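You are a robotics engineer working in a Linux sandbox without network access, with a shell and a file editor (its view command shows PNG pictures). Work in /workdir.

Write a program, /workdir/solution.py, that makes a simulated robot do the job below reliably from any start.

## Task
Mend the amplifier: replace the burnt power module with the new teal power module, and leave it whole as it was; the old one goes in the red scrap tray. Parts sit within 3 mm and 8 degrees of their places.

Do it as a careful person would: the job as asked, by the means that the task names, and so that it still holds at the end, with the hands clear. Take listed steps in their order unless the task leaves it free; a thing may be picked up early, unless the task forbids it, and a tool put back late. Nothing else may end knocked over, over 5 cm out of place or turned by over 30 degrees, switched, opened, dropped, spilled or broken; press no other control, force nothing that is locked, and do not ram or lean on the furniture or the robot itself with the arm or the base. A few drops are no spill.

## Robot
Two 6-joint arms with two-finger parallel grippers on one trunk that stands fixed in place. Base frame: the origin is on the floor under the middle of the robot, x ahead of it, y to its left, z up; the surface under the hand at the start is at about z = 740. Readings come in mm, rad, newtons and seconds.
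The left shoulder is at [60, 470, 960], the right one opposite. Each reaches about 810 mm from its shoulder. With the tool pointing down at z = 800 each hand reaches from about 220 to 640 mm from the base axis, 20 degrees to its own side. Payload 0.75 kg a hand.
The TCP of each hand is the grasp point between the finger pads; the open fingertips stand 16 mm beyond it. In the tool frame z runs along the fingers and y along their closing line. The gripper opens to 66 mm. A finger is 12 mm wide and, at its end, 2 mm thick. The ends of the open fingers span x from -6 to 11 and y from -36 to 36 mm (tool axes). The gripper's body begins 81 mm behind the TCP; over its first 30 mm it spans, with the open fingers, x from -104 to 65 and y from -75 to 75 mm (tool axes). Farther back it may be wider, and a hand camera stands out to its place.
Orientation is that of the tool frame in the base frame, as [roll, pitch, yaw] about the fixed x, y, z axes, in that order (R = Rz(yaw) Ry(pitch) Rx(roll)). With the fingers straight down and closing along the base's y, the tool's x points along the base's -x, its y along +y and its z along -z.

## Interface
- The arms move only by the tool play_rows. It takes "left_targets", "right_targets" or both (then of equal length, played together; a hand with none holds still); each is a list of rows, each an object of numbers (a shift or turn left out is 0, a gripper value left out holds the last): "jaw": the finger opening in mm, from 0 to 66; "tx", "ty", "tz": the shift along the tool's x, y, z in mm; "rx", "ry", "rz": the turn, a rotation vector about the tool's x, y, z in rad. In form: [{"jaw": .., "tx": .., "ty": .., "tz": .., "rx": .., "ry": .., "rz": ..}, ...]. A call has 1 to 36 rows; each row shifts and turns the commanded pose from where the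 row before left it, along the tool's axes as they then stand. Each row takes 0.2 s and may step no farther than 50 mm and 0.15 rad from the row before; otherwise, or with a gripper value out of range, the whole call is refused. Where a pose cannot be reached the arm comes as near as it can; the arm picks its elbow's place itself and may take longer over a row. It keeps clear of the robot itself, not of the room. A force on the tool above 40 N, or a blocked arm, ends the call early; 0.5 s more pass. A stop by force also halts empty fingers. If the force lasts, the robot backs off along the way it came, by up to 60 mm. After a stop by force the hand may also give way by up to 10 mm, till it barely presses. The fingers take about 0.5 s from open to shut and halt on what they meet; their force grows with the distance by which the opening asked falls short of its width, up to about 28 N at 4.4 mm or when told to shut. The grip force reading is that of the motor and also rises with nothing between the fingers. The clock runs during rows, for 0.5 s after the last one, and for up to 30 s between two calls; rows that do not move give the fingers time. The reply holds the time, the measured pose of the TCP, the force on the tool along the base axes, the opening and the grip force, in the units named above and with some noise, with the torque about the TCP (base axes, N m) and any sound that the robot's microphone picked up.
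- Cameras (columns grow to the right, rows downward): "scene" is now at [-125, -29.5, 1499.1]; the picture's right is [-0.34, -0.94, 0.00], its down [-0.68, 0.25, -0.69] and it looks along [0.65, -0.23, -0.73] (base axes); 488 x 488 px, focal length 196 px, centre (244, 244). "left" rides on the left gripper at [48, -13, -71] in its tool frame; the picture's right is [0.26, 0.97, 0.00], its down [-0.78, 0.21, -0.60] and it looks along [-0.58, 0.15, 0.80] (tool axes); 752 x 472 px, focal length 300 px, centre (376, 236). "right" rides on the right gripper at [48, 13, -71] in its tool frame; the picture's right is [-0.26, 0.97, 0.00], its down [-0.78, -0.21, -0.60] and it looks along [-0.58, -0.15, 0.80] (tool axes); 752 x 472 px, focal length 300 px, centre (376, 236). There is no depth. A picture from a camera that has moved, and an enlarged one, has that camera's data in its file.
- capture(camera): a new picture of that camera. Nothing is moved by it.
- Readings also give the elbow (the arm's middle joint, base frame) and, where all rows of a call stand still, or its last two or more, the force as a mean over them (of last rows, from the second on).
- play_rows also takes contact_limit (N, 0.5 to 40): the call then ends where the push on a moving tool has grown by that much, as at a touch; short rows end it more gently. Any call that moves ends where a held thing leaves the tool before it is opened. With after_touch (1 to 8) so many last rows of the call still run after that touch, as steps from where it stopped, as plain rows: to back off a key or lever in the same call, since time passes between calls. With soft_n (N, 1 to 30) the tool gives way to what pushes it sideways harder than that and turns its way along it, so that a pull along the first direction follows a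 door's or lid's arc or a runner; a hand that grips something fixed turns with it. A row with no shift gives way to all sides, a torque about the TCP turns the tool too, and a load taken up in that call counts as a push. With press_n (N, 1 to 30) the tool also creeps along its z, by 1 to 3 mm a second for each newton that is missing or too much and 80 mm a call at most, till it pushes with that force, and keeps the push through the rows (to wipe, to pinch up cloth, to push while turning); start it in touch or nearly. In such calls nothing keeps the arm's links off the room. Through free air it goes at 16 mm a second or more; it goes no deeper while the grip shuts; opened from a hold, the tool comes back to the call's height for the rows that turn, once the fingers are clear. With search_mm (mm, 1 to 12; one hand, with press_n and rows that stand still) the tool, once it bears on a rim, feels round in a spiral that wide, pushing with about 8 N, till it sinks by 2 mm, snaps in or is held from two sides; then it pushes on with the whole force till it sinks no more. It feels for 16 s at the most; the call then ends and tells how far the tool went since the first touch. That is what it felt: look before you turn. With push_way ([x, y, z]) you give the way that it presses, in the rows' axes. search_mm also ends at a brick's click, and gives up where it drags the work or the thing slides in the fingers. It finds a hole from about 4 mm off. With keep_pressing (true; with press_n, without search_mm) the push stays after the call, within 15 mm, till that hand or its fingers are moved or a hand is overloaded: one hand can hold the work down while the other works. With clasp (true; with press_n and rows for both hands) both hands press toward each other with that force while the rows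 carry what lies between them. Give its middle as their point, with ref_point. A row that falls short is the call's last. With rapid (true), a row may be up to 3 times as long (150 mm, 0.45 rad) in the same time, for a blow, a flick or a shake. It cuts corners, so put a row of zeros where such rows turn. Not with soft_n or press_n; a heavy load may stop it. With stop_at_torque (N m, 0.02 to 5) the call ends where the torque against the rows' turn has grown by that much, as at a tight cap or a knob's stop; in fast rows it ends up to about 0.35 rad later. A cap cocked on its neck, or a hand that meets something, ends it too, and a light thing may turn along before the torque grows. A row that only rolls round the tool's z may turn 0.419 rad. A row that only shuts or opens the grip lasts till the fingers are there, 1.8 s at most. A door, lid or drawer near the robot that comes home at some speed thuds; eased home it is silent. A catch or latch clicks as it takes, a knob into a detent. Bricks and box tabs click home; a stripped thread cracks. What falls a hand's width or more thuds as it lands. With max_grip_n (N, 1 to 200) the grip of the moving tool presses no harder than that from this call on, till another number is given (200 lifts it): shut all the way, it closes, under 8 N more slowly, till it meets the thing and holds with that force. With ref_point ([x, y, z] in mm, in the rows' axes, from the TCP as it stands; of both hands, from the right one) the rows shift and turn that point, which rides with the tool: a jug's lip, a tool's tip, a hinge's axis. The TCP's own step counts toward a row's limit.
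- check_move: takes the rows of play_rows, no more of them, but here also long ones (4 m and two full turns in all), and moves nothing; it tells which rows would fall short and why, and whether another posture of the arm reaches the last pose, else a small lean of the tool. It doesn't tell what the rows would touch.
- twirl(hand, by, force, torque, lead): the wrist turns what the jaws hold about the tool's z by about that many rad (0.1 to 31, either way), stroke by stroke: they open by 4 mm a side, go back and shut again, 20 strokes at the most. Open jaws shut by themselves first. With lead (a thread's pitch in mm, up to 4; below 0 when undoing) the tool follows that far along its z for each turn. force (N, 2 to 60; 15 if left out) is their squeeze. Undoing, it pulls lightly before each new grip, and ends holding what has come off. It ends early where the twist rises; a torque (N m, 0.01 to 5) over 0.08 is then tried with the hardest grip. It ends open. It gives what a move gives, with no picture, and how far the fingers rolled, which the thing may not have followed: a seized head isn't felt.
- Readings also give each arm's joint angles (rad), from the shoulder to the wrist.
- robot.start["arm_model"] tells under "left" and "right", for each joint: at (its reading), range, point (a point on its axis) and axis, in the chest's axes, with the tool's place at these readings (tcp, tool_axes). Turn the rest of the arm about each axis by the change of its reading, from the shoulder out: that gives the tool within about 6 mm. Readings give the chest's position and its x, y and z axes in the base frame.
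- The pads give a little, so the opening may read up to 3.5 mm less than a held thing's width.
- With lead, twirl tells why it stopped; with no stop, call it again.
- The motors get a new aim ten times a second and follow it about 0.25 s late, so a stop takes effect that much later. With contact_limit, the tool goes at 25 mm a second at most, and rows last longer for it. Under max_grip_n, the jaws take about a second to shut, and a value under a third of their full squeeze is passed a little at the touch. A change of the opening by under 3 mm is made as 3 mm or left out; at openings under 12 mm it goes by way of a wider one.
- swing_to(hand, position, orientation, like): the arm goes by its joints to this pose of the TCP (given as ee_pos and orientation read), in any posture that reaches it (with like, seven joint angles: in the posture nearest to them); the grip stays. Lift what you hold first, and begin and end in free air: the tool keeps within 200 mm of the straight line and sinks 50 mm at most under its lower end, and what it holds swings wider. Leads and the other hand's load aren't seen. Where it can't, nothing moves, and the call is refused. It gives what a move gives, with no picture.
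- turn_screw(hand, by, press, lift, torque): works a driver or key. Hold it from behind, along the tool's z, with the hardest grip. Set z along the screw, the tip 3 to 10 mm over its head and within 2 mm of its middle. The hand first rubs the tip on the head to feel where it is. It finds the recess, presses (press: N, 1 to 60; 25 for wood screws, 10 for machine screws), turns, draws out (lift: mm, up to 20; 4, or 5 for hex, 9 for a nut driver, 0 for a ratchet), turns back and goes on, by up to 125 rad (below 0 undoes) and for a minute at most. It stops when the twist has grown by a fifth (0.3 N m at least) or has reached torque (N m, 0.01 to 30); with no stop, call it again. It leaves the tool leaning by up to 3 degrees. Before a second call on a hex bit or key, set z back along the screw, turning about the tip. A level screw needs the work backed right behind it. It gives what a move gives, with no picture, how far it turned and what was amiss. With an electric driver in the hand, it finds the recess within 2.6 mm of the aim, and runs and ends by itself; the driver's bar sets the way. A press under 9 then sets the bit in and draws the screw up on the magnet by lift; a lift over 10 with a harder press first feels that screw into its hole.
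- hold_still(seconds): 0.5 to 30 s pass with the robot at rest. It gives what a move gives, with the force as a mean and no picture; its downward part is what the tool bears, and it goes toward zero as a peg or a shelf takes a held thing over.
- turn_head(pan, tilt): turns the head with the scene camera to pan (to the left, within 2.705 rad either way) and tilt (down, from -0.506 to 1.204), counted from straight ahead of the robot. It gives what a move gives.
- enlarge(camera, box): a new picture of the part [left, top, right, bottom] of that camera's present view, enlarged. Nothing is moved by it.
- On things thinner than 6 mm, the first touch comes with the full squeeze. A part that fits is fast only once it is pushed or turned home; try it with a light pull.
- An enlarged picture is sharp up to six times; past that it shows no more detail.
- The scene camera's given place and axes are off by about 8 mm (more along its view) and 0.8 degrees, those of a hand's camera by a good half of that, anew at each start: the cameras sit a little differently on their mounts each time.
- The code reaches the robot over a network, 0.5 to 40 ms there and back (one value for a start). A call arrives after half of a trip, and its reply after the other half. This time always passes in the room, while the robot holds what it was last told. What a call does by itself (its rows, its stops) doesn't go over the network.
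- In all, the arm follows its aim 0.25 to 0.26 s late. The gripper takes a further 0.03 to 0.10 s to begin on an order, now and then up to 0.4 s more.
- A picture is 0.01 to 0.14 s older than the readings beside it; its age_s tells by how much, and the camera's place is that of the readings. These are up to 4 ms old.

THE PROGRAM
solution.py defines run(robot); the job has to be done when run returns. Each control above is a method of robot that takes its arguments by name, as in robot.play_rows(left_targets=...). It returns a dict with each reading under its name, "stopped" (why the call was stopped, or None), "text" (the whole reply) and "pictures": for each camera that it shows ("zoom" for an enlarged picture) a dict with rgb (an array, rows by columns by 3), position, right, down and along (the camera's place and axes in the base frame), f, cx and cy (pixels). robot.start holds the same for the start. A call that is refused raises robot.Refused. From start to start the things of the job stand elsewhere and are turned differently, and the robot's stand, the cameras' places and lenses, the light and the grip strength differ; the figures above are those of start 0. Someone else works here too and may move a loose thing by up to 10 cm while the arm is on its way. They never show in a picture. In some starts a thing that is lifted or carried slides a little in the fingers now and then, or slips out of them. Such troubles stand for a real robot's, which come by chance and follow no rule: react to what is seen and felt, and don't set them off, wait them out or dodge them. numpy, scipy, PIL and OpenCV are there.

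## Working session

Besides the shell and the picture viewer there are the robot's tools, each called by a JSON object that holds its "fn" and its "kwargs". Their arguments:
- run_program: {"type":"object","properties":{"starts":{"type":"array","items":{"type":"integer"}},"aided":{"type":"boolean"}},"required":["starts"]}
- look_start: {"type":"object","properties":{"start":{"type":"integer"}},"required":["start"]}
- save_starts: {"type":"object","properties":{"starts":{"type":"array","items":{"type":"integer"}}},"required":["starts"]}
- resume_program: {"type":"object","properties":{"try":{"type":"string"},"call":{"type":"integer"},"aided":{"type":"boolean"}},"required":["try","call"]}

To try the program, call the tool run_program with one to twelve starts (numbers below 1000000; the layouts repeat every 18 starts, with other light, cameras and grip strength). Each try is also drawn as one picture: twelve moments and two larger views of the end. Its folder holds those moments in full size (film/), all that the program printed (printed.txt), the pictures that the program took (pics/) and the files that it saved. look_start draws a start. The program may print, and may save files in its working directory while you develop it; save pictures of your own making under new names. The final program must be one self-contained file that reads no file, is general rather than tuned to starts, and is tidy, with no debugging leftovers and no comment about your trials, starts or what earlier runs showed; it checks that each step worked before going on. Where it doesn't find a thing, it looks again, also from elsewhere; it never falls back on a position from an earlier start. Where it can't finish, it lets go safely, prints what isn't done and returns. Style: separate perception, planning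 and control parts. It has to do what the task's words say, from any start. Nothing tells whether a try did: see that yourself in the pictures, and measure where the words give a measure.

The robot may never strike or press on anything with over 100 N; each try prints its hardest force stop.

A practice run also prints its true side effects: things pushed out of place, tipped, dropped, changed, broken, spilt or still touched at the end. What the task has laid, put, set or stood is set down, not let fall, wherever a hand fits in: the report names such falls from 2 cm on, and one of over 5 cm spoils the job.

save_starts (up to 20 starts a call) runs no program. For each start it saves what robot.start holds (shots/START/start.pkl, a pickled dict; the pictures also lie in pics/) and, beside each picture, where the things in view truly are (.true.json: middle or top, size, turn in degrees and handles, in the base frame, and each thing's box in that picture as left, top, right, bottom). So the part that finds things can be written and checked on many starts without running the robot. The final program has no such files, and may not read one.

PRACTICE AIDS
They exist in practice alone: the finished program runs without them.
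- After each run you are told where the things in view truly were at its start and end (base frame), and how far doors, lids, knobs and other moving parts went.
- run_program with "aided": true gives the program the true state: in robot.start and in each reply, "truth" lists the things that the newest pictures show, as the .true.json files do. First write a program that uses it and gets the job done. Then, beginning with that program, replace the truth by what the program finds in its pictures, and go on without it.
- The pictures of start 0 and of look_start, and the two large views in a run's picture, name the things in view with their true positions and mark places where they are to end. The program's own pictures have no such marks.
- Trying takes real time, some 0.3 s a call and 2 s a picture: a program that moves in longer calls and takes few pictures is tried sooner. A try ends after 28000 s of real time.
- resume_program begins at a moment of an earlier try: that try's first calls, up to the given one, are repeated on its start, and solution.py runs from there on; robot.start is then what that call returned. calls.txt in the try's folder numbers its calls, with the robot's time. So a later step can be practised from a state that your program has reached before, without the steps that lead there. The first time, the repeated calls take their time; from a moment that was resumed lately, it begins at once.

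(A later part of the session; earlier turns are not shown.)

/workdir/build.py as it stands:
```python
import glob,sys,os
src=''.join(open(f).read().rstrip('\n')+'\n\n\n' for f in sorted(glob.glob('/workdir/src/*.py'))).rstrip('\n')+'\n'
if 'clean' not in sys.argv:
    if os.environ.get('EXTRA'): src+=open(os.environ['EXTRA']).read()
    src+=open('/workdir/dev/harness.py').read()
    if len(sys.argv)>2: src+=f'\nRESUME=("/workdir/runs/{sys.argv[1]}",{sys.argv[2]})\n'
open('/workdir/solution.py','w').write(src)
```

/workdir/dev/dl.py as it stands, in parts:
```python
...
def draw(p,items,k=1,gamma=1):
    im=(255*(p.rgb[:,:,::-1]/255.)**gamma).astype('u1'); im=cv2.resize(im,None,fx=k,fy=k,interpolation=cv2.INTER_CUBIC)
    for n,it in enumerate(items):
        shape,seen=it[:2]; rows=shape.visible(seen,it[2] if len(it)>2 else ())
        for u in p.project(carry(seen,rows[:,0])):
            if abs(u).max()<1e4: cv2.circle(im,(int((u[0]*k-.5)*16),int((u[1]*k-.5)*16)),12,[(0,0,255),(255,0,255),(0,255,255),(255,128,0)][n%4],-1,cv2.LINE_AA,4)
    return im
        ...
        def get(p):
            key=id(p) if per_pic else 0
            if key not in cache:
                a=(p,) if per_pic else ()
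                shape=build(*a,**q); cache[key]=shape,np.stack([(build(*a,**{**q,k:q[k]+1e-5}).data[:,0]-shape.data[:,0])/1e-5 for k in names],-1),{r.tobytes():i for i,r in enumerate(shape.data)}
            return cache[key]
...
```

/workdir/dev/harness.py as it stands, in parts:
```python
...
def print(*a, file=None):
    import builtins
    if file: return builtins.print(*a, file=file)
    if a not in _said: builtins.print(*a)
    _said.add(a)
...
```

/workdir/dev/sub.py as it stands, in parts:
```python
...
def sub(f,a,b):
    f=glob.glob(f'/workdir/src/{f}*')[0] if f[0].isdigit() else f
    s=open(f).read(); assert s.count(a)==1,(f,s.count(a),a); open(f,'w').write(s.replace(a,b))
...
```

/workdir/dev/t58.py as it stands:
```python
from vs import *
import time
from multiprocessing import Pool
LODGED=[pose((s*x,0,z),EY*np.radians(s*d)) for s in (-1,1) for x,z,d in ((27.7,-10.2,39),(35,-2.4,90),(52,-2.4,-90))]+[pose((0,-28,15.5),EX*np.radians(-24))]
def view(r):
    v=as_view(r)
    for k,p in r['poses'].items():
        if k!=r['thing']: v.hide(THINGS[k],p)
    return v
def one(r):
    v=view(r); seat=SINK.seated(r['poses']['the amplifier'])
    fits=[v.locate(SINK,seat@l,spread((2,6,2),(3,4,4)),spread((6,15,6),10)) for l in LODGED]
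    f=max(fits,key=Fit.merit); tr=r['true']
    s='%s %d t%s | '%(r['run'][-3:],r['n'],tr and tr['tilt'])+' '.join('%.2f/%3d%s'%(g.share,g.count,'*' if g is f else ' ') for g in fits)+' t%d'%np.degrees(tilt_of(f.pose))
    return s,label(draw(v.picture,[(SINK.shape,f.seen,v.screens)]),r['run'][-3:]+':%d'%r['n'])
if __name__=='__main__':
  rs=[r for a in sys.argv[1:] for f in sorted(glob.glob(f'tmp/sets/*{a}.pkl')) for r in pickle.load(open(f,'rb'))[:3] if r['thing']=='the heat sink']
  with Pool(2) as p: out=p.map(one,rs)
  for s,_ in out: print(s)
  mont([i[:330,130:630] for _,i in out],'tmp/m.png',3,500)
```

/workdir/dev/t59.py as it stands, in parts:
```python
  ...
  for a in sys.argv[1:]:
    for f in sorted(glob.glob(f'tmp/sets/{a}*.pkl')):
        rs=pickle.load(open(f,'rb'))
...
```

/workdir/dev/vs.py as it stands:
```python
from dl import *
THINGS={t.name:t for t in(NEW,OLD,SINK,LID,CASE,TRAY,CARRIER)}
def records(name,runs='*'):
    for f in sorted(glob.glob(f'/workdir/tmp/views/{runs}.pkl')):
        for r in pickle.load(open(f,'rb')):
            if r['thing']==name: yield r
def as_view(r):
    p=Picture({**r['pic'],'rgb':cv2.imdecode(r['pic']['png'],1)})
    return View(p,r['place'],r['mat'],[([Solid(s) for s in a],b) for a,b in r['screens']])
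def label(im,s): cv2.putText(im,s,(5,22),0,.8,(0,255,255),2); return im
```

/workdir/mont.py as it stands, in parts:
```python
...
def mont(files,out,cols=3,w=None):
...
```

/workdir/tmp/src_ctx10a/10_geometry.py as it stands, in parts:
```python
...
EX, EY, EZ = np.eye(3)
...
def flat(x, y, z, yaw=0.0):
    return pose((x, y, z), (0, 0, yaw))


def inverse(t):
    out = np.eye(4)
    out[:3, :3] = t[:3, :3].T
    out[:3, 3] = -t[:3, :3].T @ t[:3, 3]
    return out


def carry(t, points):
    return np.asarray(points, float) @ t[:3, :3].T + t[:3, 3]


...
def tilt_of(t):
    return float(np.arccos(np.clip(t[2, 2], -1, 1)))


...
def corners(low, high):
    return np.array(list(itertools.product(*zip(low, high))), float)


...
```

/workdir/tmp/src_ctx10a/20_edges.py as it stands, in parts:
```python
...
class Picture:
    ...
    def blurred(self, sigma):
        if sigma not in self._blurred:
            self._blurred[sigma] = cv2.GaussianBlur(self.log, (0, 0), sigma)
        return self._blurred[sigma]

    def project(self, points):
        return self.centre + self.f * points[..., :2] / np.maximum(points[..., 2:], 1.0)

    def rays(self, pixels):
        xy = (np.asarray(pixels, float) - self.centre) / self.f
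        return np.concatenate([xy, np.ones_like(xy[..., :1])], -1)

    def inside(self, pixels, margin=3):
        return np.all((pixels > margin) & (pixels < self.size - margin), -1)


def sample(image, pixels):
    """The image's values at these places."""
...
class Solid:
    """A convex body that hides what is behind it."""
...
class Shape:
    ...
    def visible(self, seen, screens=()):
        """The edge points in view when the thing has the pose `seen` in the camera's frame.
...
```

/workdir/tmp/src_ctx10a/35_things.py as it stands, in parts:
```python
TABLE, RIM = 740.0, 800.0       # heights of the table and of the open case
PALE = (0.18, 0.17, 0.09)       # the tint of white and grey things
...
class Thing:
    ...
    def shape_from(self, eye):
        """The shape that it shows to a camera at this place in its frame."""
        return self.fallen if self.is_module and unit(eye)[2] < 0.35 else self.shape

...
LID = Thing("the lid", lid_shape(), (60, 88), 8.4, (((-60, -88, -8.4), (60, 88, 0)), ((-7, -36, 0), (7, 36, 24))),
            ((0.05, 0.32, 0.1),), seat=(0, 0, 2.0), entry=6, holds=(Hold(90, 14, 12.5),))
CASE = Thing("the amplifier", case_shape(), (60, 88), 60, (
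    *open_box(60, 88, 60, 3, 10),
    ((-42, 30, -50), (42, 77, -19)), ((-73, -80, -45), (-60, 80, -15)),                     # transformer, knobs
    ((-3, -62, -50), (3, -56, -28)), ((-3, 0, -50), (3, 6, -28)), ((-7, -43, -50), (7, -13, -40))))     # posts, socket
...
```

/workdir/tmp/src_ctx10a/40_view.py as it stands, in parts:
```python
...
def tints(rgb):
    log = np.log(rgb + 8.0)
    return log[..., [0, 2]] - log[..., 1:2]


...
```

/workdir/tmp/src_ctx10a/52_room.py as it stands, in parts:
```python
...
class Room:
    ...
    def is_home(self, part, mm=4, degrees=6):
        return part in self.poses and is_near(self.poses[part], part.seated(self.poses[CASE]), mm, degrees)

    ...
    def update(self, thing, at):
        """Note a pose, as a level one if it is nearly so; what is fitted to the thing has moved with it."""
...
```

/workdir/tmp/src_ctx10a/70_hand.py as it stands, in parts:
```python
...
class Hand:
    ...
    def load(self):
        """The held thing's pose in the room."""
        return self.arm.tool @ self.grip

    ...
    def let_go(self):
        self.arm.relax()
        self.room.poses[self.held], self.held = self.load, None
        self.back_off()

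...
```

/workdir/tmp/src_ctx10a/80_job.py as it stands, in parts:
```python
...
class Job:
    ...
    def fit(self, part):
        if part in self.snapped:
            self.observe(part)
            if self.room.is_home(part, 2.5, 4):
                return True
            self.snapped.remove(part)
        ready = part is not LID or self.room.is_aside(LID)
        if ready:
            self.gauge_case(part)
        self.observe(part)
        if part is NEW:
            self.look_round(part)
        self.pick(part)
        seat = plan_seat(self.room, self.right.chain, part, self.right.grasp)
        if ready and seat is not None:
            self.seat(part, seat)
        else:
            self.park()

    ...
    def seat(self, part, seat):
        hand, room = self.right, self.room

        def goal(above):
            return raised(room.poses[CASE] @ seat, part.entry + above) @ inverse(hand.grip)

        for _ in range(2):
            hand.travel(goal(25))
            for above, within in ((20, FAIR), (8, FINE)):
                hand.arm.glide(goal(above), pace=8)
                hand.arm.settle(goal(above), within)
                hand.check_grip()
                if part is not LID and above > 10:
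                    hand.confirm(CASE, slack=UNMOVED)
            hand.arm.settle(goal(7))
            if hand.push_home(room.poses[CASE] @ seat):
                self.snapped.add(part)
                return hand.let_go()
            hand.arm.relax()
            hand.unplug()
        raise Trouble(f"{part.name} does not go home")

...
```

```bash
cd /workdir; ls runs/043_start177 runs/043_start177/film; ls runs/043_start177/pics | wc -l; grep -n -i 'stop' runs/043_start177/calls.txt | cut -c1-250; sed -n 1,6p runs/043_start177/calls.txt | cut -c1-300; cat tmp/t59_base2.txt
```

```text
runs/043_start177:
calls.txt
film
film.png
pics
printed.txt
solution.py

runs/043_start177/film:
00_0s.png
01_40s.png
02_57s.png
03_79s.png
04_104s.png
05_135s.png
06_158s.png
07_197s.png
08_244s.png
09_304s.png
10_356s.png
11_427s.png
180
1 0.9 s swing_to
2 3.6 s play_rows
3 4.4 s swing_to
4 6.9 s play_rows
5 6.9 s enlarge
6 9.1 s play_rows
139 74 lid true [454.0, -81.0, 816.0] t0 -> ([455.0, -77.0, 816.0], 0) 6s [0.88/435/t0 0.72/436/t2] [0.90/323/t0] plain
140 53 lid true [363.0, -244.0, 763.0] t5 -> ([359.0, -233.0, 763.0], 6) 9s [0.98/284/t5] [0.99/277/t5] [0.91/429/t5]
141 50 lid true [458.0, -196.0, 790.0] t25 -> None 18s [] [] []
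142 47 lid true [379.0, -158.0, 796.0] t25 -> None 18s [] [] []
143 48 lid true [456.0, -98.0, 815.0] t3 -> ([447.0, -83.0, 814.0], 3) 2s [0.92/401/t3] plain
144 47 lid true [458.0, -65.0, 816.0] t0 -> ([452.0, -59.0, 815.0], 0) 2s [0.90/431/t0] plain
145 46 lid true [421.0, -217.0, 770.0] t14 -> None 34s [] [] []
146 51 lid true [408.0, -109.0, 816.0] t0 -> ([423.0, -120.0, 815.0], 0) 2s [0.95/405/t0] plain
147 88 heat true [444.0, -85.0, 797.0] t25 -> ([444.0, -75.0, 798.0], 26) 108s [1.00/274/t25] [0.75/221/t24] []
148 82 heat true [390.0, -93.0, 799.0] t29 -> None 122s [0.70/236/t6] [0.73/143/t104] [0.76/314/t33 0.72/216/t31]
149 82 heat true [427.0, -161.0, 750.0] t180 -> None 68s [0.75/112/t102] [0.71/244/t55 0.77/55/t39] [0.76/140/t50]
150 93 heat true [423.0, -130.0, 778.0] t92 -> None 20s [] [] [0.92/115/t101 0.78/91/t33]
151 84 heat true [368.0, -134.0, 779.0] t75 -> None 28s [] [0.77/199/t48] [0.72/174/t59 0.74/130/t44 0.73/139/t91]
152 93 heat true [366.0, -152.0, 750.0] t0 -> None 24s [0.85/312/t34 0.84/193/t5] [0.75/349/t29] []
153 91 heat true [395.0, -192.0, 750.0] t180 -> None 31s [0.81/147/t45 0.92/89/t90] [0.75/104/t80 0.74/62/t19 0.70/169/t58] []
154 86 heat true [445.0, -89.0, 798.0] t27 -> ([441.0, -86.0, 799.0], 28) 37s [] [0.96/219/t26 0.71/149/t105] [0.95/255/t27]
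155 83 heat true [399.0, -114.0, 810.0] t0 -> None 33s [] [0.71/327/t45 0.70/249/t9] [0.76/302/t6 0.76/277/t42 0.77/93/t97]
156 89 heat true [372.0, -216.0, 760.0] t15 -> ([370.0, -219.0, 760.0], 10) 19s [0.71/234/t9] [0.80/254/t10] []
157 81 heat true [448.0, -86.0, 797.0] t25 -> ([449.0, -82.0, 796.0], 30) 20s [0.84/283/t29 0.73/178/t20 0.72/345/t86] [1.00/220/t25 0.70/191/t95] [1.00/255/t25]
158 88 heat true [412.0, -214.0, 754.0] t168 -> ([541.0, -38.0, 781.0], 28) 18s [0.74/196/t37 0.73/238/t72 0.71/130/t96] [] [0.98/162/t28 0.75/166/t51]
159 124 new  true [422.0, -144.0, 750.0] t0 -> ([422.0, -141.0, 752.0], 2) 0s [0.96/131/t1] plain
160 146 new  true [486.0, -78.0, 750.0] t0 -> ([492.0, -92.0, 750.0], 1) 0s [0.95/131/t0] plain
161 130 new  true [269.0, -223.0, 750.0] t180 -> None 22s [] [] [0.95/102/t161]
162 115 new  true [344.0, -112.0, 750.0] t0 -> ([339.0, -107.0, 750.0], 1) 1s [1.00/141/t0] plain
163 122 new  true [515.0, -222.0, 756.0] t90 -> ([526.0, -222.0, 757.0], 90) 26s [] [1.00/192/t89] [0.81/106/t161 1.00/54/t90]
164 114 new  true [433.0, -87.0, 766.0] t90 -> None 56s [] [0.86/130/t54] [0.74/111/t111 0.85/79/t106 0.75/57/t10]
165 162 new  true [491.0, -74.0, 760.0] t180 -> ([490.0, -62.0, 761.0], 178) 46s [0.87/211/t178] [0.79/103/t75 0.71/70/t7] [0.87/212/t176]
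166 148 new  true [405.0, -55.0, 782.0] t0 -> ([402.0, -10.0, 739.0], 2) 0s [0.98/64/t2] plain
167 116 new  true [359.0, -84.0, 765.0] t57 -> None 23s [0.73/102/t79] [0.70/102/t74] [0.89/79/t76 1.00/53/t73]
168 115 new  true [429.0, -103.0, 774.0] t67 -> None 20s [0.95/83/t69] [0.76/71/t92 0.75/131/t74] [1.00/132/t67]
```

View /workdir/runs/043_start177/film.png

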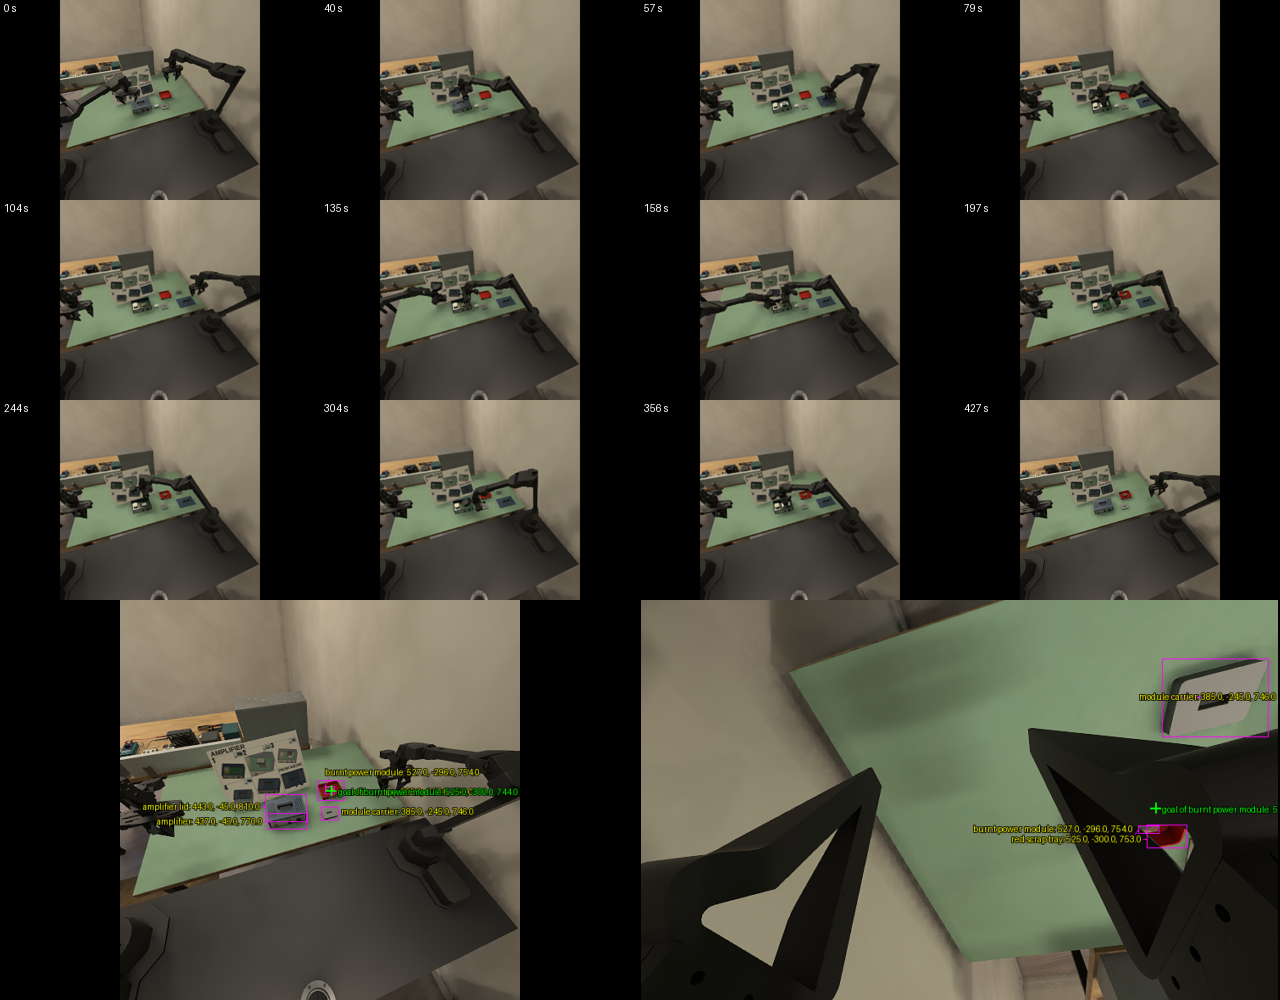

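```bash
cd /workdir && cp solution.py tmp/solution_043.py && python3 build.py && cat dev/harness.py dev/L.sh dev/S.sh dev/replay.py
```

```text
# ======================= development harness (not part of the program) =======================
import os, pickle, time, traceback
np.set_printoptions(precision=1, suppress=True, linewidth=220, floatmode="fixed")
class Tape:
    """Records all replies; can replay the first calls of an earlier try."""
    def __init__(s, robot, source=None, upto=10**9):
        s.robot, s.n, s.tape, s.source, s.upto, s.truth = robot, 0, [], source, upto, {}
        s.Refused = robot.Refused if robot else type("Refused", (Exception,), {})
        if source: s.old = pickle.load(open(source + "/tape.pkl", "rb"))
        s.start = s.dress(s.old[0], 0) if source else robot.start
        s.keep("start", {}, s.start)
    def dress(s, rec, n):
        r = dict(rec[2]); r["pictures"] = {k: {**v, "rgb": cv2.imdecode(v["png"], 1)} for k, v in r.get("pictures", {}).items()}; return r
    def keep(s, name, kw, r):
        q = dict(r); q["pictures"] = {k: {**{a: b for a, b in v.items() if a != "rgb"}, "png": v["png"] if "png" in v else cv2.imencode(".png", np.ascontiguousarray(v["rgb"]))[1]} for k, v in (r.get("pictures") or {}).items()}
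        s.tape.append((name, kw, q))
        for t in r.get("truth") or []:
            if "centre" in t: s.truth[t["name"]] = (s.n, t)
    def __getattr__(s, name):
        def call(**kw):
            s.n += 1
            if s.source and s.n <= s.upto:
                if s.n >= len(s.old): raise SystemExit("end of tape")
                if s.old[s.n][0] != name: raise SystemExit(f"tape differs at {s.n}: {s.old[s.n][0]} / {name}")
                if "refused" in s.old[s.n][2]: s.tape.append(s.old[s.n]); raise s.Refused(s.old[s.n][2]["refused"])
                r = s.dress(s.old[s.n], s.n)
            else:
                try: r = getattr(s.robot, name)(**kw)
                except s.Refused as e:
                    s.tape.append((name, kw, {"refused": str(e)})); raise
            s.keep(name, kw, r); return r
        return call
TRUE = {"the lid": "amplifier lid", "the amplifier": "amplifier", "the new module": "teal power module", "the burnt module": "burnt power module",
        "the heat sink": "heat sink", "the scrap tray": "red scrap tray", "the carrier": "module carrier"}
def _p(T): return "[%.1f %.1f %.1f y%.1f t%.1f]" % (*T[:3, 3], np.degrees(yaw_of(T)), np.degrees(tilt_of(T)))
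def _t(T): return _p(T @ DOWN)
def _d(v): v = np.array(v); v[3:] = np.degrees(v[3:]); return " ".join("%.1f" % x for x in v)
def _f(v):
    if isinstance(v, Thing): return v.name[4:]
    if isinstance(v, np.ndarray) and v.shape == (4, 4): return _p(v) if v[2, 2] > 0 else "T" + _t(v)
    if isinstance(v, Grasp): return f"grasp{_t(v.tool)} w{v.width} o{v.opening} {v.fits_case}"
    if isinstance(v, (int, float, bool, str, np.floating, np.bool_, type(None))): return str(v)
    return "."
class Dbg: depth = 0; out = None; tape = None; job = None; hook = None
def log(*a): print("%4d" % Dbg.tape.n, " " * Dbg.depth + " ".join(map(str, a)), file=Dbg.out)
def _wrap(owner, name, after=None, enter=True):
    fn = owner[name] if isinstance(owner, dict) else getattr(owner, name)
    def w(*a, **k):
        if enter: log(name, *[x for x in map(_f, a) if x != "."]); Dbg.depth += 1
        try: r = fn(*a, **k)
        except Exception as e:
            if not getattr(e, "told", 0): log("!!", name, repr(e)[:300]); e.told = 1
            raise
        finally: Dbg.depth -= enter
        if after: after(r, *a, **k)
        return r
    if isinstance(owner, dict): owner[name] = w
    else: setattr(owner, name, w)
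def _arm(tag):
    def after(r, arm, goal=None, *a, **k):
        goal = a[-1] if tag == "glide" and a else goal
        log(arm.side[0], tag, *([a[0]] if tag == "lean" else []), _t(arm.tool), "miss", _d(gap(goal, arm.tool)) if isinstance(goal, np.ndarray) else "", "F", arm.force.round().astype(int), "w", arm.opening, *([r] if r is not None else []), *(arm.sounds[-1:] if tag == "lean" else []))
    return after
def _truth(thing):
    n, t = Dbg.tape.truth.get(TRUE[thing.name], (None, None))
    return "" if t is None or n != Dbg.tape.n else "true(%.0f %.0f %.0f y%.0f t%.0f)" % (*t["centre"], wrap(t["yaw"] + 90, 180), t["tilt"])
_said = set()
def print(*a, file=None):
    import builtins
    if file: return builtins.print(*a, file=file)
    if a not in _said: builtins.print(*a)
    _said.add(a)
def install():
    for n in ("glide", "settle", "lean", "jaws"): _wrap(Arm, n, _arm(n), False)
    for n, v in list(vars(Job).items()):
        if callable(v) and n not in ("__init__", "run", "guesses", "measure", "varied"): _wrap(Job, n)
    for n, v in list(vars(Hand).items()):
        if callable(v) and n not in ("__init__", "look", "travel", "check_grip", "confirm", "first_reachable", "can_go", "choose_grasp"): _wrap(Hand, n)
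    _wrap(Hand, "check_grip", lambda r, h: log("grip", _d(six(h.grasp.tool @ h.grip)), "load", _p(h.load), _truth(h.held)), False)
    _wrap(Hand, "confirm", None, False)
    def loc(r, v, thing, *a, **k): v.best = max(getattr(v, "best", (0, 0)), (round(r.share, 2), r.count)); v.fits = getattr(v, "fits", []) + [(thing, r)]
    _wrap(View, "locate", loc, False)
    def spot(r, v, thing, *a, **k):
        log("spot", _f(thing), _f(r), v.best, len(v.fits), _truth(thing)); v.best = (0, 0)
        if Dbg.hook: Dbg.hook(v, thing, r)
    _wrap(View, "fits_round", lambda r, *a, **k: spot(r[0].pose if r else None, *a, **k), False)
    g = globals()
    _wrap(g, "agreed_pose", lambda r, t, v, f: log("spot", _f(t), "AGREED", _f(r), len(f)), False)
    _wrap(Hand, "choose_grasp", lambda r, *a: log(_f(r)), False)
    _wrap(Arm, "can_follow", lambda r, a, g: r or log("cannot follow", _f(g[-1])), False)
    _wrap(g, "fit_offsets", lambda r, *a: log("offsets", np.degrees(r[0]), _p(r[1]), "miss %.1f" % r[2]), False)
_run = run
def run(robot, source=None, upto=10**9, out="log.txt"):
    source, upto = (source, upto) if source else globals().get("RESUME", (None, 0))
    Dbg.out = open(out, "w", buffering=1); Dbg.tape = Tape(robot, source, upto); install()
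    try:
        Dbg.job = Job(Dbg.tape); Dbg.job.run()
    except Exception:
        log(traceback.format_exc()); print(traceback.format_exc()[-400:])
    finally:
        if robot: pickle.dump(Dbg.tape.tape, open("tape.pkl", "wb"))
        log("cpu", time.process_time())
#!/bin/bash
# L.sh run from to [grep -v pattern]
awk -v a=$2 -v b=$3 '$1>=a && $1<=b' /workdir/runs/$1/log.txt | grep -v -E "${4:-r glide|jaws|let_go|back_off}" | sed -E 's/ F \[[^]]*\] w [0-9.]+//; s/ +/ /g' | cut -c1-135
#!/bin/bash
# short story of a try: S.sh RUN from [to]
awk -v a=$2 -v b=${3:-9999} '$1>=a && $1<=b' /workdir/runs/$1/log.txt | grep "!!\|DROP\|spot \(new\|burnt\|heat\|lid\)\|close_on\|lower_onto\|set_down\| grip \|push_home\|persist\|Trace\|Error" | sed 's/  */ /g; s/close_on //' | cut -c1-${W:-140}
"""replay a try offline with the present sources: replay(run, upto) -> namespace"""
import glob,sys,io
def replay(name,upto=10**9,hook=None,out='/workdir/tmp/replay.txt',own=False):
    src=open(f'/workdir/runs/{name}/solution.py').read() if own else ''.join(open(f).read()+'\n\n' for f in sorted(glob.glob('/workdir/src/*.py')))+open('/workdir/dev/harness.py').read()
    import types; m=types.ModuleType('sol'); sys.modules['sol']=m; g=m.__dict__; exec(compile(src,'sol','exec'),g)
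    g['Dbg'].hook=hook
    class Stop:
        Refused=type('Refused',(Exception,),{})
        def __bool__(s): return False
        def __getattr__(s,n): raise SystemExit('stop')
    try: g['run'](Stop(),f'/workdir/runs/{name}',upto,out)
    except SystemExit as e: print('replay:',e)
    return m
```

{"fn": "run_program", "kwargs": {"starts": [177], "aided": true}}

```text
start 177: the program ran to its end; ended at 456 s after 448 calls; force stops 1, the hardest at 40 N; side effects: none; picture: runs/044_start177/film.png
truly, at the start (base frame, mm): teal power module middle [414.0, -169.0, 750.0], turned 96.0 degrees; amplifier lid middle [455.0, -30.0, 810.0], turned -90.0 degrees; red scrap tray top [525.0, -300.0, 744.0], turned -90.0 degrees; amplifier middle [449.0, -30.0, 770.0], turned -90.0 degrees; module carrier middle [385.0, -245.0, 746.0], turned -90.0 degrees; red scrap tray middle [525.0, -300.0, 753.0], turned -90.0 degrees; leaflet middle [664.0, 14.0, 873.0], turned -82.0 degrees
truly, at the end (base frame, mm): heat sink middle [456.0, -62.0, 782.0], turned -90.0 degrees; amplifier lid middle [456.0, -34.0, 810.0], turned -90.0 degrees; burnt power module middle [526.0, -296.0, 754.0], turned 90.0 degrees; red scrap tray top [525.0, -300.0, 744.0], turned -90.0 degrees; module carrier middle [385.0, -245.0, 746.0], turned -90.0 degrees; red scrap tray middle [525.0, -300.0, 753.0], turned -90.0 degrees; amplifier middle [450.0, -34.0, 770.0], turned -90.0 degrees
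fit the new module: stopped in row 1 (right hand): the force on the tool passed its limit at 40 N (the readings are from after the stop); the commanded pose is now the measured one
fit the new module: the amplifier is no longer seen where it was
The amplifier is mended.
```

```bash
cd /workdir && grep -n '!!\|persist' runs/044_start177/log.txt | cut -c1-150; n=$(grep -m1 '!!' runs/044_start177/log.txt | awk '{print $1}'); awk -v a=$((n-45)) -v b=$((n+3)) '$1>=a && $1<=b' runs/044_start177/log.txt | sed -E 's/ +/ /g' | cut -c1-170
```

```text
1:   0 persist find the amplifier
23:  18 persist take off the lid
63:  50 persist take off the heat sink
104:  92 persist put the burnt module in the scrap tray
194: 165 persist fit the new module
278: 238     !! lean Trouble('stopped in row 1 (right hand): the force on the tool passed its limit at 40 N (the readings are from after the stop); th
317: 265    !! confirm Trouble('the amplifier is no longer seen where it was')
391: 336 persist refit the heat sink
449: 394 persist refit the lid
507: 444 persist draw the hands back
 193 spot amplifier [456.6 -25.9 800.1 y1.5 t0.1] (0.95, 135) 1 true(451 -30 770 y1 t0)
 194 r glide [456.4 -52.6 788.0 y91.5 t1.7] miss 1.1 1.5 3.1 0.3 -0.4 -0.1 F [-15 -18 2] w 30.8
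 196 r settle [457.3 -51.6 790.1 y91.5 t1.5] miss 0.2 0.4 1.0 0.2 -0.2 -0.1 F [-13 -14 1] w 30.8 True
 197 grip -0.2 0.1 0.5 0.4 -1.4 0.0 load [457.1 -54.3 787.7 y1.6 t0.2] true(458 -58 777 y1 t1)
 197 r settle [457.3 -51.6 790.1 y91.5 t1.5] miss 0.2 0.4 0.1 0.2 0.1 -0.0 F [-13 -14 1] w 30.8 True
 197 push_home [457.3 -53.9 772.7 y1.5 t0.0]
 198 r lean -1 [456.6 -50.6 785.3 y91.5 t1.5] miss 0.9 -0.5 1.9 -0.1 -0.1 0.0 F [5 6 2] w 30.8
 199 r lean -1 [457.2 -51.3 782.4 y91.5 t1.5] miss 1.0 -0.3 -0.2 -0.0 -0.1 0.0 F [-10 -11 3] w 30.8
 200 r lean -1 [457.3 -51.0 781.5 y91.3 t1.5] miss 1.1 -0.5 -2.1 -0.1 -0.0 0.2 F [-8 -7 6] w 30.8
 201 r lean -1 [457.5 -50.9 780.9 y91.5 t1.5] miss 1.1 -0.8 -2.4 -0.1 -0.1 0.0 F [-18 -19 6] w 30.8
 202 r lean -4 [457.5 -50.9 780.8 y91.3 t1.5] miss 1.1 -1.0 -2.9 -0.2 -0.1 0.2 F [-17 -17 9] w 30.8
 203 r lean -7 [457.6 -50.9 780.8 y91.3 t1.5] miss 1.0 -1.3 -3.0 -0.2 -0.1 0.2 F [-8 -8 13] w 30.8
 204 r lean -10 [457.6 -51.0 780.6 y91.3 t1.5] miss 1.0 -1.4 -2.8 -0.2 -0.1 0.2 F [ 0 -1 14] w 30.8
 205 r lean -13 [457.5 -51.0 778.2 y91.3 t1.6] miss 1.1 -1.6 -0.6 -0.0 -0.2 0.2 F [-1 -2 16] w 30.8
 206 r lean -13 [457.5 -50.9 777.8 y91.3 t1.6] miss 1.1 -1.7 -2.6 -0.1 -0.2 0.2 F [ 0 1 16] w 30.8
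 207 r lean -16 [457.6 -51.2 775.1 y91.3 t1.8] miss 1.0 -1.3 0.1 0.0 -0.3 0.2 F [-16 -15 18] w 30.8 snap
 207 let_go
 208 back_off
 209 r jaws [459.4 -48.9 779.5 y91.4 t1.3] miss F [-1 0 -1] w 46.0
 210 r glide [460.9 -47.2 817.4 y91.4 t1.3] miss -0.6 -1.6 -2.9 -0.1 -0.0 -0.1 F [-2 -2 -7] w 46.0
 210 fit new module
 210 observe new module
 212 r glide [459.5 -71.8 855.9 y89.9 t0.8] miss -1.1 -2.0 -4.1 -0.7 0.4 0.1 F [19 19 -1] w 46.0
 213 spot new module [458.8 -55.0 775.8 y1.4 t1.8] (0.94, 131) 1 true(459 -57 763 y1 t2)
 213 gauge_case new module
 213 observe amplifier
 215 r glide [459.3 -78.5 876.2 y89.9 t0.6] miss -2.7 -1.4 -1.1 -0.3 0.5 0.1 F [16 16 -2] w 46.0
 216 spot amplifier [457.8 -25.4 800.0 y2.1 t0.1] (0.97, 254) 1 true(452 -29 770 y2 t0)
 216 observe new module
 216 observe amplifier
 218 r glide [458.1 -79.7 873.6 y89.9 t0.2] miss -0.3 0.3 1.4 0.0 0.2 0.1 F [1 1 3] w 46.0
 219 spot amplifier [457.8 -25.3 799.9 y2.1 t0.1] (0.97, 248) 1 true(452 -29 770 y2 t0)
 220 spot new module [459.2 -53.8 774.1 y1.4 t2.1] (0.95, 131) 1 true(459 -57 763 y1 t2)
 220 look_round new module
 220 pick new module
 221 grasp[0.0 2.8 3.0 y90.0 t0.0] w32 o46 True
 221 close_on new module grasp[0.0 2.8 3.0 y90.0 t0.0] w32 o46 True
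 222 r jaws [457.9 -79.9 872.6 y89.9 t0.1] miss F [-4 -4 1] w 46.0
 223 r glide [456.6 -53.0 810.0 y91.4 t0.4] miss 2.5 2.0 2.2 0.3 -0.2 0.0 F [5 4 4] w 46.0
 224 spot new module [458.6 -53.9 773.4 y1.5 t2.2] (0.95, 131) 1 true(459 -57 763 y1 t2)
 226 r settle [458.0 -51.5 809.8 y91.6 t0.8] miss 0.6 0.5 1.7 0.6 -0.5 -0.1 F [-18 -19 1] w 46.0 True
 227 r glide [459.7 -50.4 778.2 y91.7 t0.1] miss -1.2 -0.6 -1.8 -0.1 0.1 -0.2 F [5 4 3] w 46.0
 230 r settle [458.3 -51.4 775.4 y91.4 t0.2] miss 0.2 0.4 1.0 0.1 -0.2 0.0 F [2 3 3] w 46.0 True
 231 spot new module [458.8 -53.9 773.3 y1.4 t2.1] (0.93, 131) 1 true(459 -57 763 y1 t2)
 231 r settle [458.3 -51.4 775.4 y91.4 t0.2] miss 0.4 0.3 0.9 0.1 -0.2 -0.1 F [2 3 3] w 46.0 True
 232 r jaws [458.5 -51.5 775.3 y91.5 t0.2] miss F [2 2 4] w 30.8
 232 unplug
 233 r lean 3 [457.7 -52.0 775.3 y91.6 t0.3] miss 0.8 0.5 0.0 0.1 -0.1 -0.1 F [17 18 -9] w 30.8
 234 r lean 6 [457.6 -51.4 778.2 y91.6 t0.3] miss 0.9 -0.1 -2.9 0.1 -0.1 -0.1 F [ -5 -4 -11] w 30.8
 235 r lean 9 [459.6 -50.3 779.0 y91.6 t0.2] miss -1.1 -1.2 -3.7 -0.2 0.4 -0.1 F [ 4 5 -12] w 30.8
 236 r lean 12 [460.0 -49.6 782.5 y91.6 t0.3] miss -1.5 -1.9 -7.2 -0.3 0.4 -0.1 F [ 18 18 -11] w 30.8
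 237 r lean 15 [460.5 -49.2 782.8 y91.7 t0.4] miss -2.0 -2.4 -7.5 -0.3 0.6 -0.2 F [ 23 23 -13] w 30.8
 238 !! lean Trouble('stopped in row 1 (right hand): the force on the tool passed its limit at 40 N (the readings are from after the stop); the commanded pose is now the 
 238 recover
 238 let_go
 239 back_off
 240 r jaws [460.6 -49.1 782.2 y91.7 t0.6] miss F [-2 -2 -6] w 45.8
 241 r glide [462.8 -47.5 834.4 y91.7 t1.9] miss -2.4 -1.8 -17.2 -1.0 0.9 0.1 F [-2 -2 -7] w 45.8
 241 end_brace
```

```bash
cd /workdir && cat dev/sub.py && cat > tmp/ed.py <<'E'
from sub import *
sub('80','''            if self.room.is_home(part, 2.5, 4):''','''            if self.room.is_home(part, 0.7 * part.entry):''')
sub('80','''                self.snapped.add(part)
                return hand.let_go()
''','''                self.snapped.add(part)
                hand.let_go()
                room.poses[part] = room.poses[CASE] @ seat
                return
''')
E
PYTHONPATH=$PYTHONPATH:dev:. python3 tmp/ed.py
cat > dev/tum.py <<'E'
from vs import *
from t58 import view
import time
TURNS = Rotation.random(200, random_state=0).as_matrix()
def entry(self, eye, points):
    at_eye = self.planes[:, :3] @ eye + self.planes[:, 3]
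    rate = (points - eye) @ self.planes[:, :3].T
    cross = -at_eye / np.where(np.abs(rate) < 1e-9, 1e-9, rate)
    enter = np.maximum(np.where(rate <= -1e-9, cross, 0).max(1), 0)
    return np.where(enter < np.where(rate > -1e-9, cross, 1).min(1), enter, 1)
Solid.entry = entry
P=dict(N=64,k=0.05,k2=0.1,lam=0.5,first=200000,keep=6000,par=200,kids=24,c=0.3)
@functools.lru_cache(maxsize=None)
def aspects(thing):
    table = []
    for turn in TURNS:
        seen = np.eye(4); seen[:3, :3] = turn; seen[2, 3] = 170
        rows = thing.shape_from(-turn[2]).visible(seen)
        table.append(rows[np.linspace(0, len(rows) - 1, P['N']).astype(int), :2])
    return np.array(table, np.float32)
@functools.lru_cache(maxsize=None)
def core(thing):
    low, high = thing.corners.min(0), thing.corners.max(0)
    points = np.random.default_rng(0).uniform(low, high, (2000, 3))
    return points[np.any([np.all((points > a) & (points < b), 1) for a, b in thing.boxes], 0)][:24].astype(np.float32)
class Clues:
    def __init__(self, view, thing):
        self.view, self.thing, picture = view, thing, view.picture
        pixels = np.stack(np.meshgrid(*(np.arange(1.5, n, 3) for n in picture.size)), -1)
        far = 2000 * picture.rays(pixels).reshape(-1, 3)
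        depth = np.min([solid.entry(inverse(at)[:3, 3], carry(inverse(at), far)) for solids, at in view.screens for solid in solids], 0)
        self.depth = cv2.resize(2000 * depth.reshape(pixels.shape[:2]).astype(np.float32), tuple(picture.size), interpolation=cv2.INTER_NEAREST)
        colours = cv2.GaussianBlur(picture.plain, (0, 0), 1.5)
        glaring = (colours[..., :1] > 245) & (colours[..., 1:2] > 200)
        colours = np.where(glaring, PALE[:2], tints(colours) - view.mat)
        self.like = np.max([np.exp(-0.5 * (np.linalg.norm(colours - tint[:2], axis=-1) / tint[2]) ** 4) for tint in thing.tints], 0).astype(np.float32)
        gy, gx = np.gradient(picture.blurred(0.8), axis=(0, 1))
        grain = np.stack([(gx * gx - gy * gy).mean(-1), (2 * gx * gy).mean(-1)], -1)
        self.grain = grain / (np.linalg.norm(grain, axis=-1, keepdims=True) + P['k'] ** 2)
        self.maps = {}
    def map(self, blur):
        if blur not in self.maps:
            grain = cv2.GaussianBlur(self.grain, (0, 0), blur)
            grain /= np.linalg.norm(grain, axis=-1, keepdims=True) + P['k2'] * 3 / blur
            self.maps[blur] = np.dstack([self.depth, cv2.GaussianBlur(self.like, (0, 0), blur / 2) - 0.5, grain])
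        return self.maps[blur]
    def read(self, points, blur):
        picture = self.view.picture
        values = sample(self.map(blur), pixels := picture.project(points))
        return values, picture.inside(pixels) & (points[..., 2] > 15) & (points[..., 2] < values[..., 0] + 3)
    def scores(self, poses, blur, edges=True):
        seen = (inverse(self.view.place) @ poses).astype(np.float32)
        turn, shift = np.swapaxes(seen[:, :3, :3], 1, 2), seen[:, None, :3, 3]
        values, shown = self.read(core(self.thing) @ turn + shift, blur)
        score = P['lam'] * (values[..., 1] * shown).mean(1) / (shown.mean(1) * (1 - P['c']) + P['c']) * 2
        if edges:
            rows = aspects(self.thing)[((turn @ seen[:, :3, 3:])[..., 0] @ TURNS[:, 2].T).argmax(1)]
            points, along = rows[:, :, 0] @ turn + shift, rows[:, :, 1] @ turn
            x, y = np.moveaxis(along[..., :2] * points[..., 2:] - points[..., :2] * along[..., 2:], -1, 0)
            values, shown = self.read(points, blur)
            match = (values[..., 2] * (y * y - x * x) - values[..., 3] * 2 * x * y) / (x * x + y * y + 1e-6)
            score += (match * shown).mean(1) / (shown.mean(1) * (1 - P['c']) + P['c'])
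        return score
def random_lies(thing, area, count, rng):
    faces = np.radians([(0, 0, 0), (0, 90, 0), (90, 0, 0), (180, 0, 0)])[:1 if thing is LID else 4]
    lean = rng.normal(size=(count, 3)) * (0.4, 0.4, 0) * (rng.random((count, 1)) < 0.7)
    turn = Rotation.from_rotvec(lean) * Rotation.from_rotvec(np.outer(rng.uniform(0, 2 * np.pi, count), EZ)) * Rotation.from_rotvec(rng.choice(faces, count))
    poses = np.tile(np.eye(4), (count, 1, 1))
    poses[:, :3, :3] = turn.as_matrix()
    poses[:, :2, 3] = rng.uniform(*area, (count, 2))
    poses[:, 2, 3] = TABLE - (poses[:, 2, :3] @ thing.corners.T).min(1) + np.maximum(rng.uniform(-50, 65, count), 0)
    return poses
def tumbled_poses(thing, views, area, trace=None):
    clues = [Clues(view, thing) for view in views]; rng = np.random.default_rng(0)
    def scores(poses, blur, edges=True):
        return np.concatenate([sum(c.scores(part, blur, edges) for c in clues) for part in np.array_split(poses, len(poses) // 2000 + 1)]) / len(clues)
    poses = random_lies(thing, area, P['first'], rng)
    poses = poses[np.argsort(-scores(poses, 6, False))[:P['keep']]]
    mid = flat(*thing.corners.mean(0)); size = np.hypot(*thing.half)
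    for blur, mm, keep in ((6, 0, 1200), (6, 4, 600), (6, 3, 400), (4, 3, 300), (4, 2, 200), (3, 2, 150), (3, 1.5, 100), (2, 1, 80), (2, 1, 60), (1.5, .7, 50), (1.5, .5, 40)):
        kids = P['keep'] * 2 // len(poses) if mm else 1
        draws = rng.normal(size=(len(poses), kids, 6)) * np.r_[mm, mm, mm, [1.3 * mm / size] * 3] * (rng.random((len(poses), kids, 6)) < 0.6)
        draws[:, 0] = 0
        moves = np.tile(np.eye(4), (len(poses), kids, 1, 1)); moves[..., :3, :3] = Rotation.from_rotvec(draws[..., 3:].reshape(-1, 3)).as_matrix().reshape(len(poses), kids, 3, 3); moves[..., :3, 3] = draws[..., :3]
        trials = (poses @ mid)[:, None] @ moves @ inverse(mid)
        merit = scores(trials.reshape(-1, 4, 4), blur).reshape(len(poses), kids)
        poses, merit = trials[np.arange(len(poses)), merit.argmax(1)], merit.max(1)
        order = np.argsort(-merit); poses, merit = poses[order], merit[order]
        key = np.round(np.c_[(poses @ mid)[:, :3, 3], size * poses[:, :3, 2], size * np.abs(poses[:, :3, 1])] / 10)
        first = np.sort(np.unique(key, axis=0, return_index=True)[1])[:keep]
        poses, merit = poses[first], merit[first]
        if trace is not None: trace.append(poses)
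    return poses, merit
def load_sets(args):
    sets=[]
    for a in args:
        for f in sorted(glob.glob(f'tmp/sets/{a}*.pkl')):
            rs=pickle.load(open(f,'rb'))
            for e in sorted({r['event'] for r in rs}):
                g=[r for r in rs if r['event']==e and not r['zoom']][:3]
                if g: sets.append(g)
    return sets
def truth(rs):
    tr=next((r['true'] for r in rs if r['true']),None)
    if tr is None: return None
    c=np.array(tr['centre'],float); r=rs[0]
    if r.get('amptrue'): c[:2]+=carry(r['poses']['the amplifier'],(-6,0,0))[:2]-r['amptrue']['centre'][:2]
    return c,tr['tilt']
def is_true(th,at,tr,mm=11,deg=12):
    mid=th.corners.min(0)/2+th.corners.max(0)/2
    return tr is not None and np.linalg.norm(carry(at,mid)-tr[0])<mm and abs(np.degrees(tilt_of(at))-tr[1])<deg
def one(rs):
    th=THINGS[rs[0]['thing']]; guess=rs[0]['guess']; t=time.process_time()
    views=[view(r) for r in rs]; tr=truth(rs); trace=[]
    poses,merit=tumbled_poses(th,views,(guess[:2,3]-140,guess[:2,3]+140),trace)
    rank=next((k for k,p in enumerate(poses) if is_true(th,p,tr)),None)
    s='%s %d %s t%s rank %s top %.2f true %s  %s %.0fs'%(rs[0]['run'][:3]+rs[0]['run'][-4:],rs[0]['n'],th.name[4:8],tr and tr[1],rank,merit[0],None if rank is None else '%.2f'%merit[rank],[sum(is_true(th,p,tr) for p in ps) for ps in trace[::3]],time.process_time()-t)
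    v=max(views,key=lambda v:len(th.shape.visible(inverse(v.place)@poses[0],v.screens))); seen=inverse(v.place)@poses[0]
    return s,rank,label(draw(v.picture,[(th.shape_from(inverse(seen)[:3,3]),seen,v.screens)])[:400,100:650].copy(),s[4:7]+' '+str(rank))
if __name__=='__main__':
    from multiprocessing import Pool
    cv2.setNumThreads(1)
    P.update(eval(os.environ.get('P','{}')))
    ims=[];ranks=[]
    with Pool(2) as p:
        for s,r,im in p.imap(one,load_sets(sys.argv[1:])):
            if not os.environ.get('Q'): print(s,flush=True)
            ims.append(im); ranks.append(r)
    print('first',sum(r==0 for r in ranks),'top10',sum(r is not None and r<10 for r in ranks),'any',sum(r is not None for r in ranks),'of',len(ranks))
    mont(ims,'tmp/m.png',5,330)
E
export OMP_NUM_THREADS=1 OPENBLAS_NUM_THREADS=1; time PYTHONPATH=$PYTHONPATH:dev:. python3 dev/tum.py 040 041 042
```

```text
import glob
def sub(f,a,b):
    f=glob.glob(f'/workdir/src/{f}*')[0] if f[0].isdigit() else f
    s=open(f).read(); assert s.count(a)==1,(f,s.count(a),a); open(f,'w').write(s.replace(a,b))
def cut(f,a,b,new):
    f=glob.glob(f'/workdir/src/{f}*')[0] if f[0].isdigit() else f
    s=open(f).read(); i=s.index(a); j=s.index(b,i+1) if b else len(s); open(f,'w').write(s[:i]+new+s[j:])
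040t139 74 lid t0 rank 0 top 0.81 true 0.81  [np.int64(4), np.int64(10), np.int64(15), np.int64(13)] 6s
040t140 53 lid t5 rank 0 top 0.87 true 0.87  [np.int64(52), np.int64(58), np.int64(55), np.int64(31)] 6s
040t141 50 lid t25 rank 0 top 0.92 true 0.92  [np.int64(16), np.int64(25), np.int64(28), np.int64(17)] 6s
040t142 47 lid t25 rank 0 top 0.88 true 0.88  [np.int64(4), np.int64(6), np.int64(6), np.int64(5)] 6s
040t143 48 lid t3 rank 0 top 0.78 true 0.78  [np.int64(2), np.int64(8), np.int64(8), np.int64(5)] 6s
040t144 47 lid t0 rank 0 top 0.83 true 0.83  [np.int64(6), np.int64(7), np.int64(9), np.int64(7)] 6s
040t145 46 lid t14 rank 0 top 0.85 true 0.85  [np.int64(24), np.int64(54), np.int64(42), np.int64(27)] 6s
040t146 51 lid t0 rank 0 top 0.75 true 0.75  [np.int64(6), np.int64(17), np.int64(12), np.int64(9)] 6s
041t147 88 heat t25 rank 0 top 1.19 true 1.19  [np.int64(3), np.int64(8), np.int64(9), np.int64(4)] 5s
041t148 82 heat t29 rank None top 0.43 true None  [np.int64(0), np.int64(0), np.int64(0), np.int64(0)] 6s
041t149 82 heat t180 rank 0 top 1.21 true 1.21  [np.int64(21), np.int64(10), np.int64(7), np.int64(5)] 5s
041t150 93 heat t92 rank 10 top 0.87 true 0.82  [np.int64(19), np.int64(7), np.int64(6), np.int64(2)] 5s
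041t151 84 heat t75 rank 0 top 0.90 true 0.90  [np.int64(2), np.int64(7), np.int64(4), np.int64(3)] 5s
041t152 93 heat t0 rank 0 top 0.93 true 0.93  [np.int64(11), np.int64(10), np.int64(8), np.int64(5)] 5s
041t153 91 heat t180 rank 0 top 0.68 true 0.68  [np.int64(0), np.int64(1), np.int64(1), np.int64(1)] 5s
041t154 86 heat t27 rank 0 top 1.18 true 1.18  [np.int64(4), np.int64(12), np.int64(11), np.int64(6)] 5s
041t155 83 heat t0 rank 0 top 1.22 true 1.22  [np.int64(0), np.int64(5), np.int64(7), np.int64(4)] 5s
041t156 89 heat t15 rank 0 top 0.70 true 0.70  [np.int64(1), np.int64(4), np.int64(3), np.int64(5)] 5s
041t157 81 heat t25 rank 0 top 1.22 true 1.22  [np.int64(6), np.int64(11), np.int64(13), np.int64(9)] 5s
041t158 88 heat t168 rank 0 top 0.97 true 0.97  [np.int64(6), np.int64(6), np.int64(7), np.int64(4)] 5s
042t159 124 new  t0 rank 0 top 1.14 true 1.14  [np.int64(19), np.int64(4), np.int64(2), np.int64(1)] 5s
042t160 146 new  t0 rank 0 top 1.12 true 1.12  [np.int64(10), np.int64(3), np.int64(3), np.int64(2)] 5s
042t161 130 new  t180 rank None top 0.66 true None  [np.int64(0), np.int64(0), np.int64(0), np.int64(0)] 5s
042t162 115 new  t0 rank 0 top 1.10 true 1.10  [np.int64(15), np.int64(7), np.int64(4), np.int64(1)] 5s
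042t163 122 new  t90 rank 35 top 0.68 true 0.55  [np.int64(20), np.int64(6), np.int64(1), np.int64(1)] 5s
042t164 114 new  t90 rank 1 top 0.83 true 0.80  [np.int64(15), np.int64(8), np.int64(3), np.int64(3)] 5s
042t165 162 new  t180 rank 0 top 0.91 true 0.91  [np.int64(5), np.int64(1), np.int64(2), np.int64(3)] 5s
042t166 148 new  t0 rank 0 top 1.18 true 1.18  [np.int64(12), np.int64(3), np.int64(3), np.int64(2)] 5s
042t167 116 new  t57 rank 0 top 0.90 true 0.90  [np.int64(12), np.int64(20), np.int64(13), np.int64(11)] 5s
042t168 115 new  t67 rank 0 top 1.05 true 1.05  [np.int64(7), np.int64(21), np.int64(22), np.int64(15)] 6s
first 25 top10 26 any 28 of 30
real	1m25.359s
user	2m43.156s
sys	0m1.696s
```

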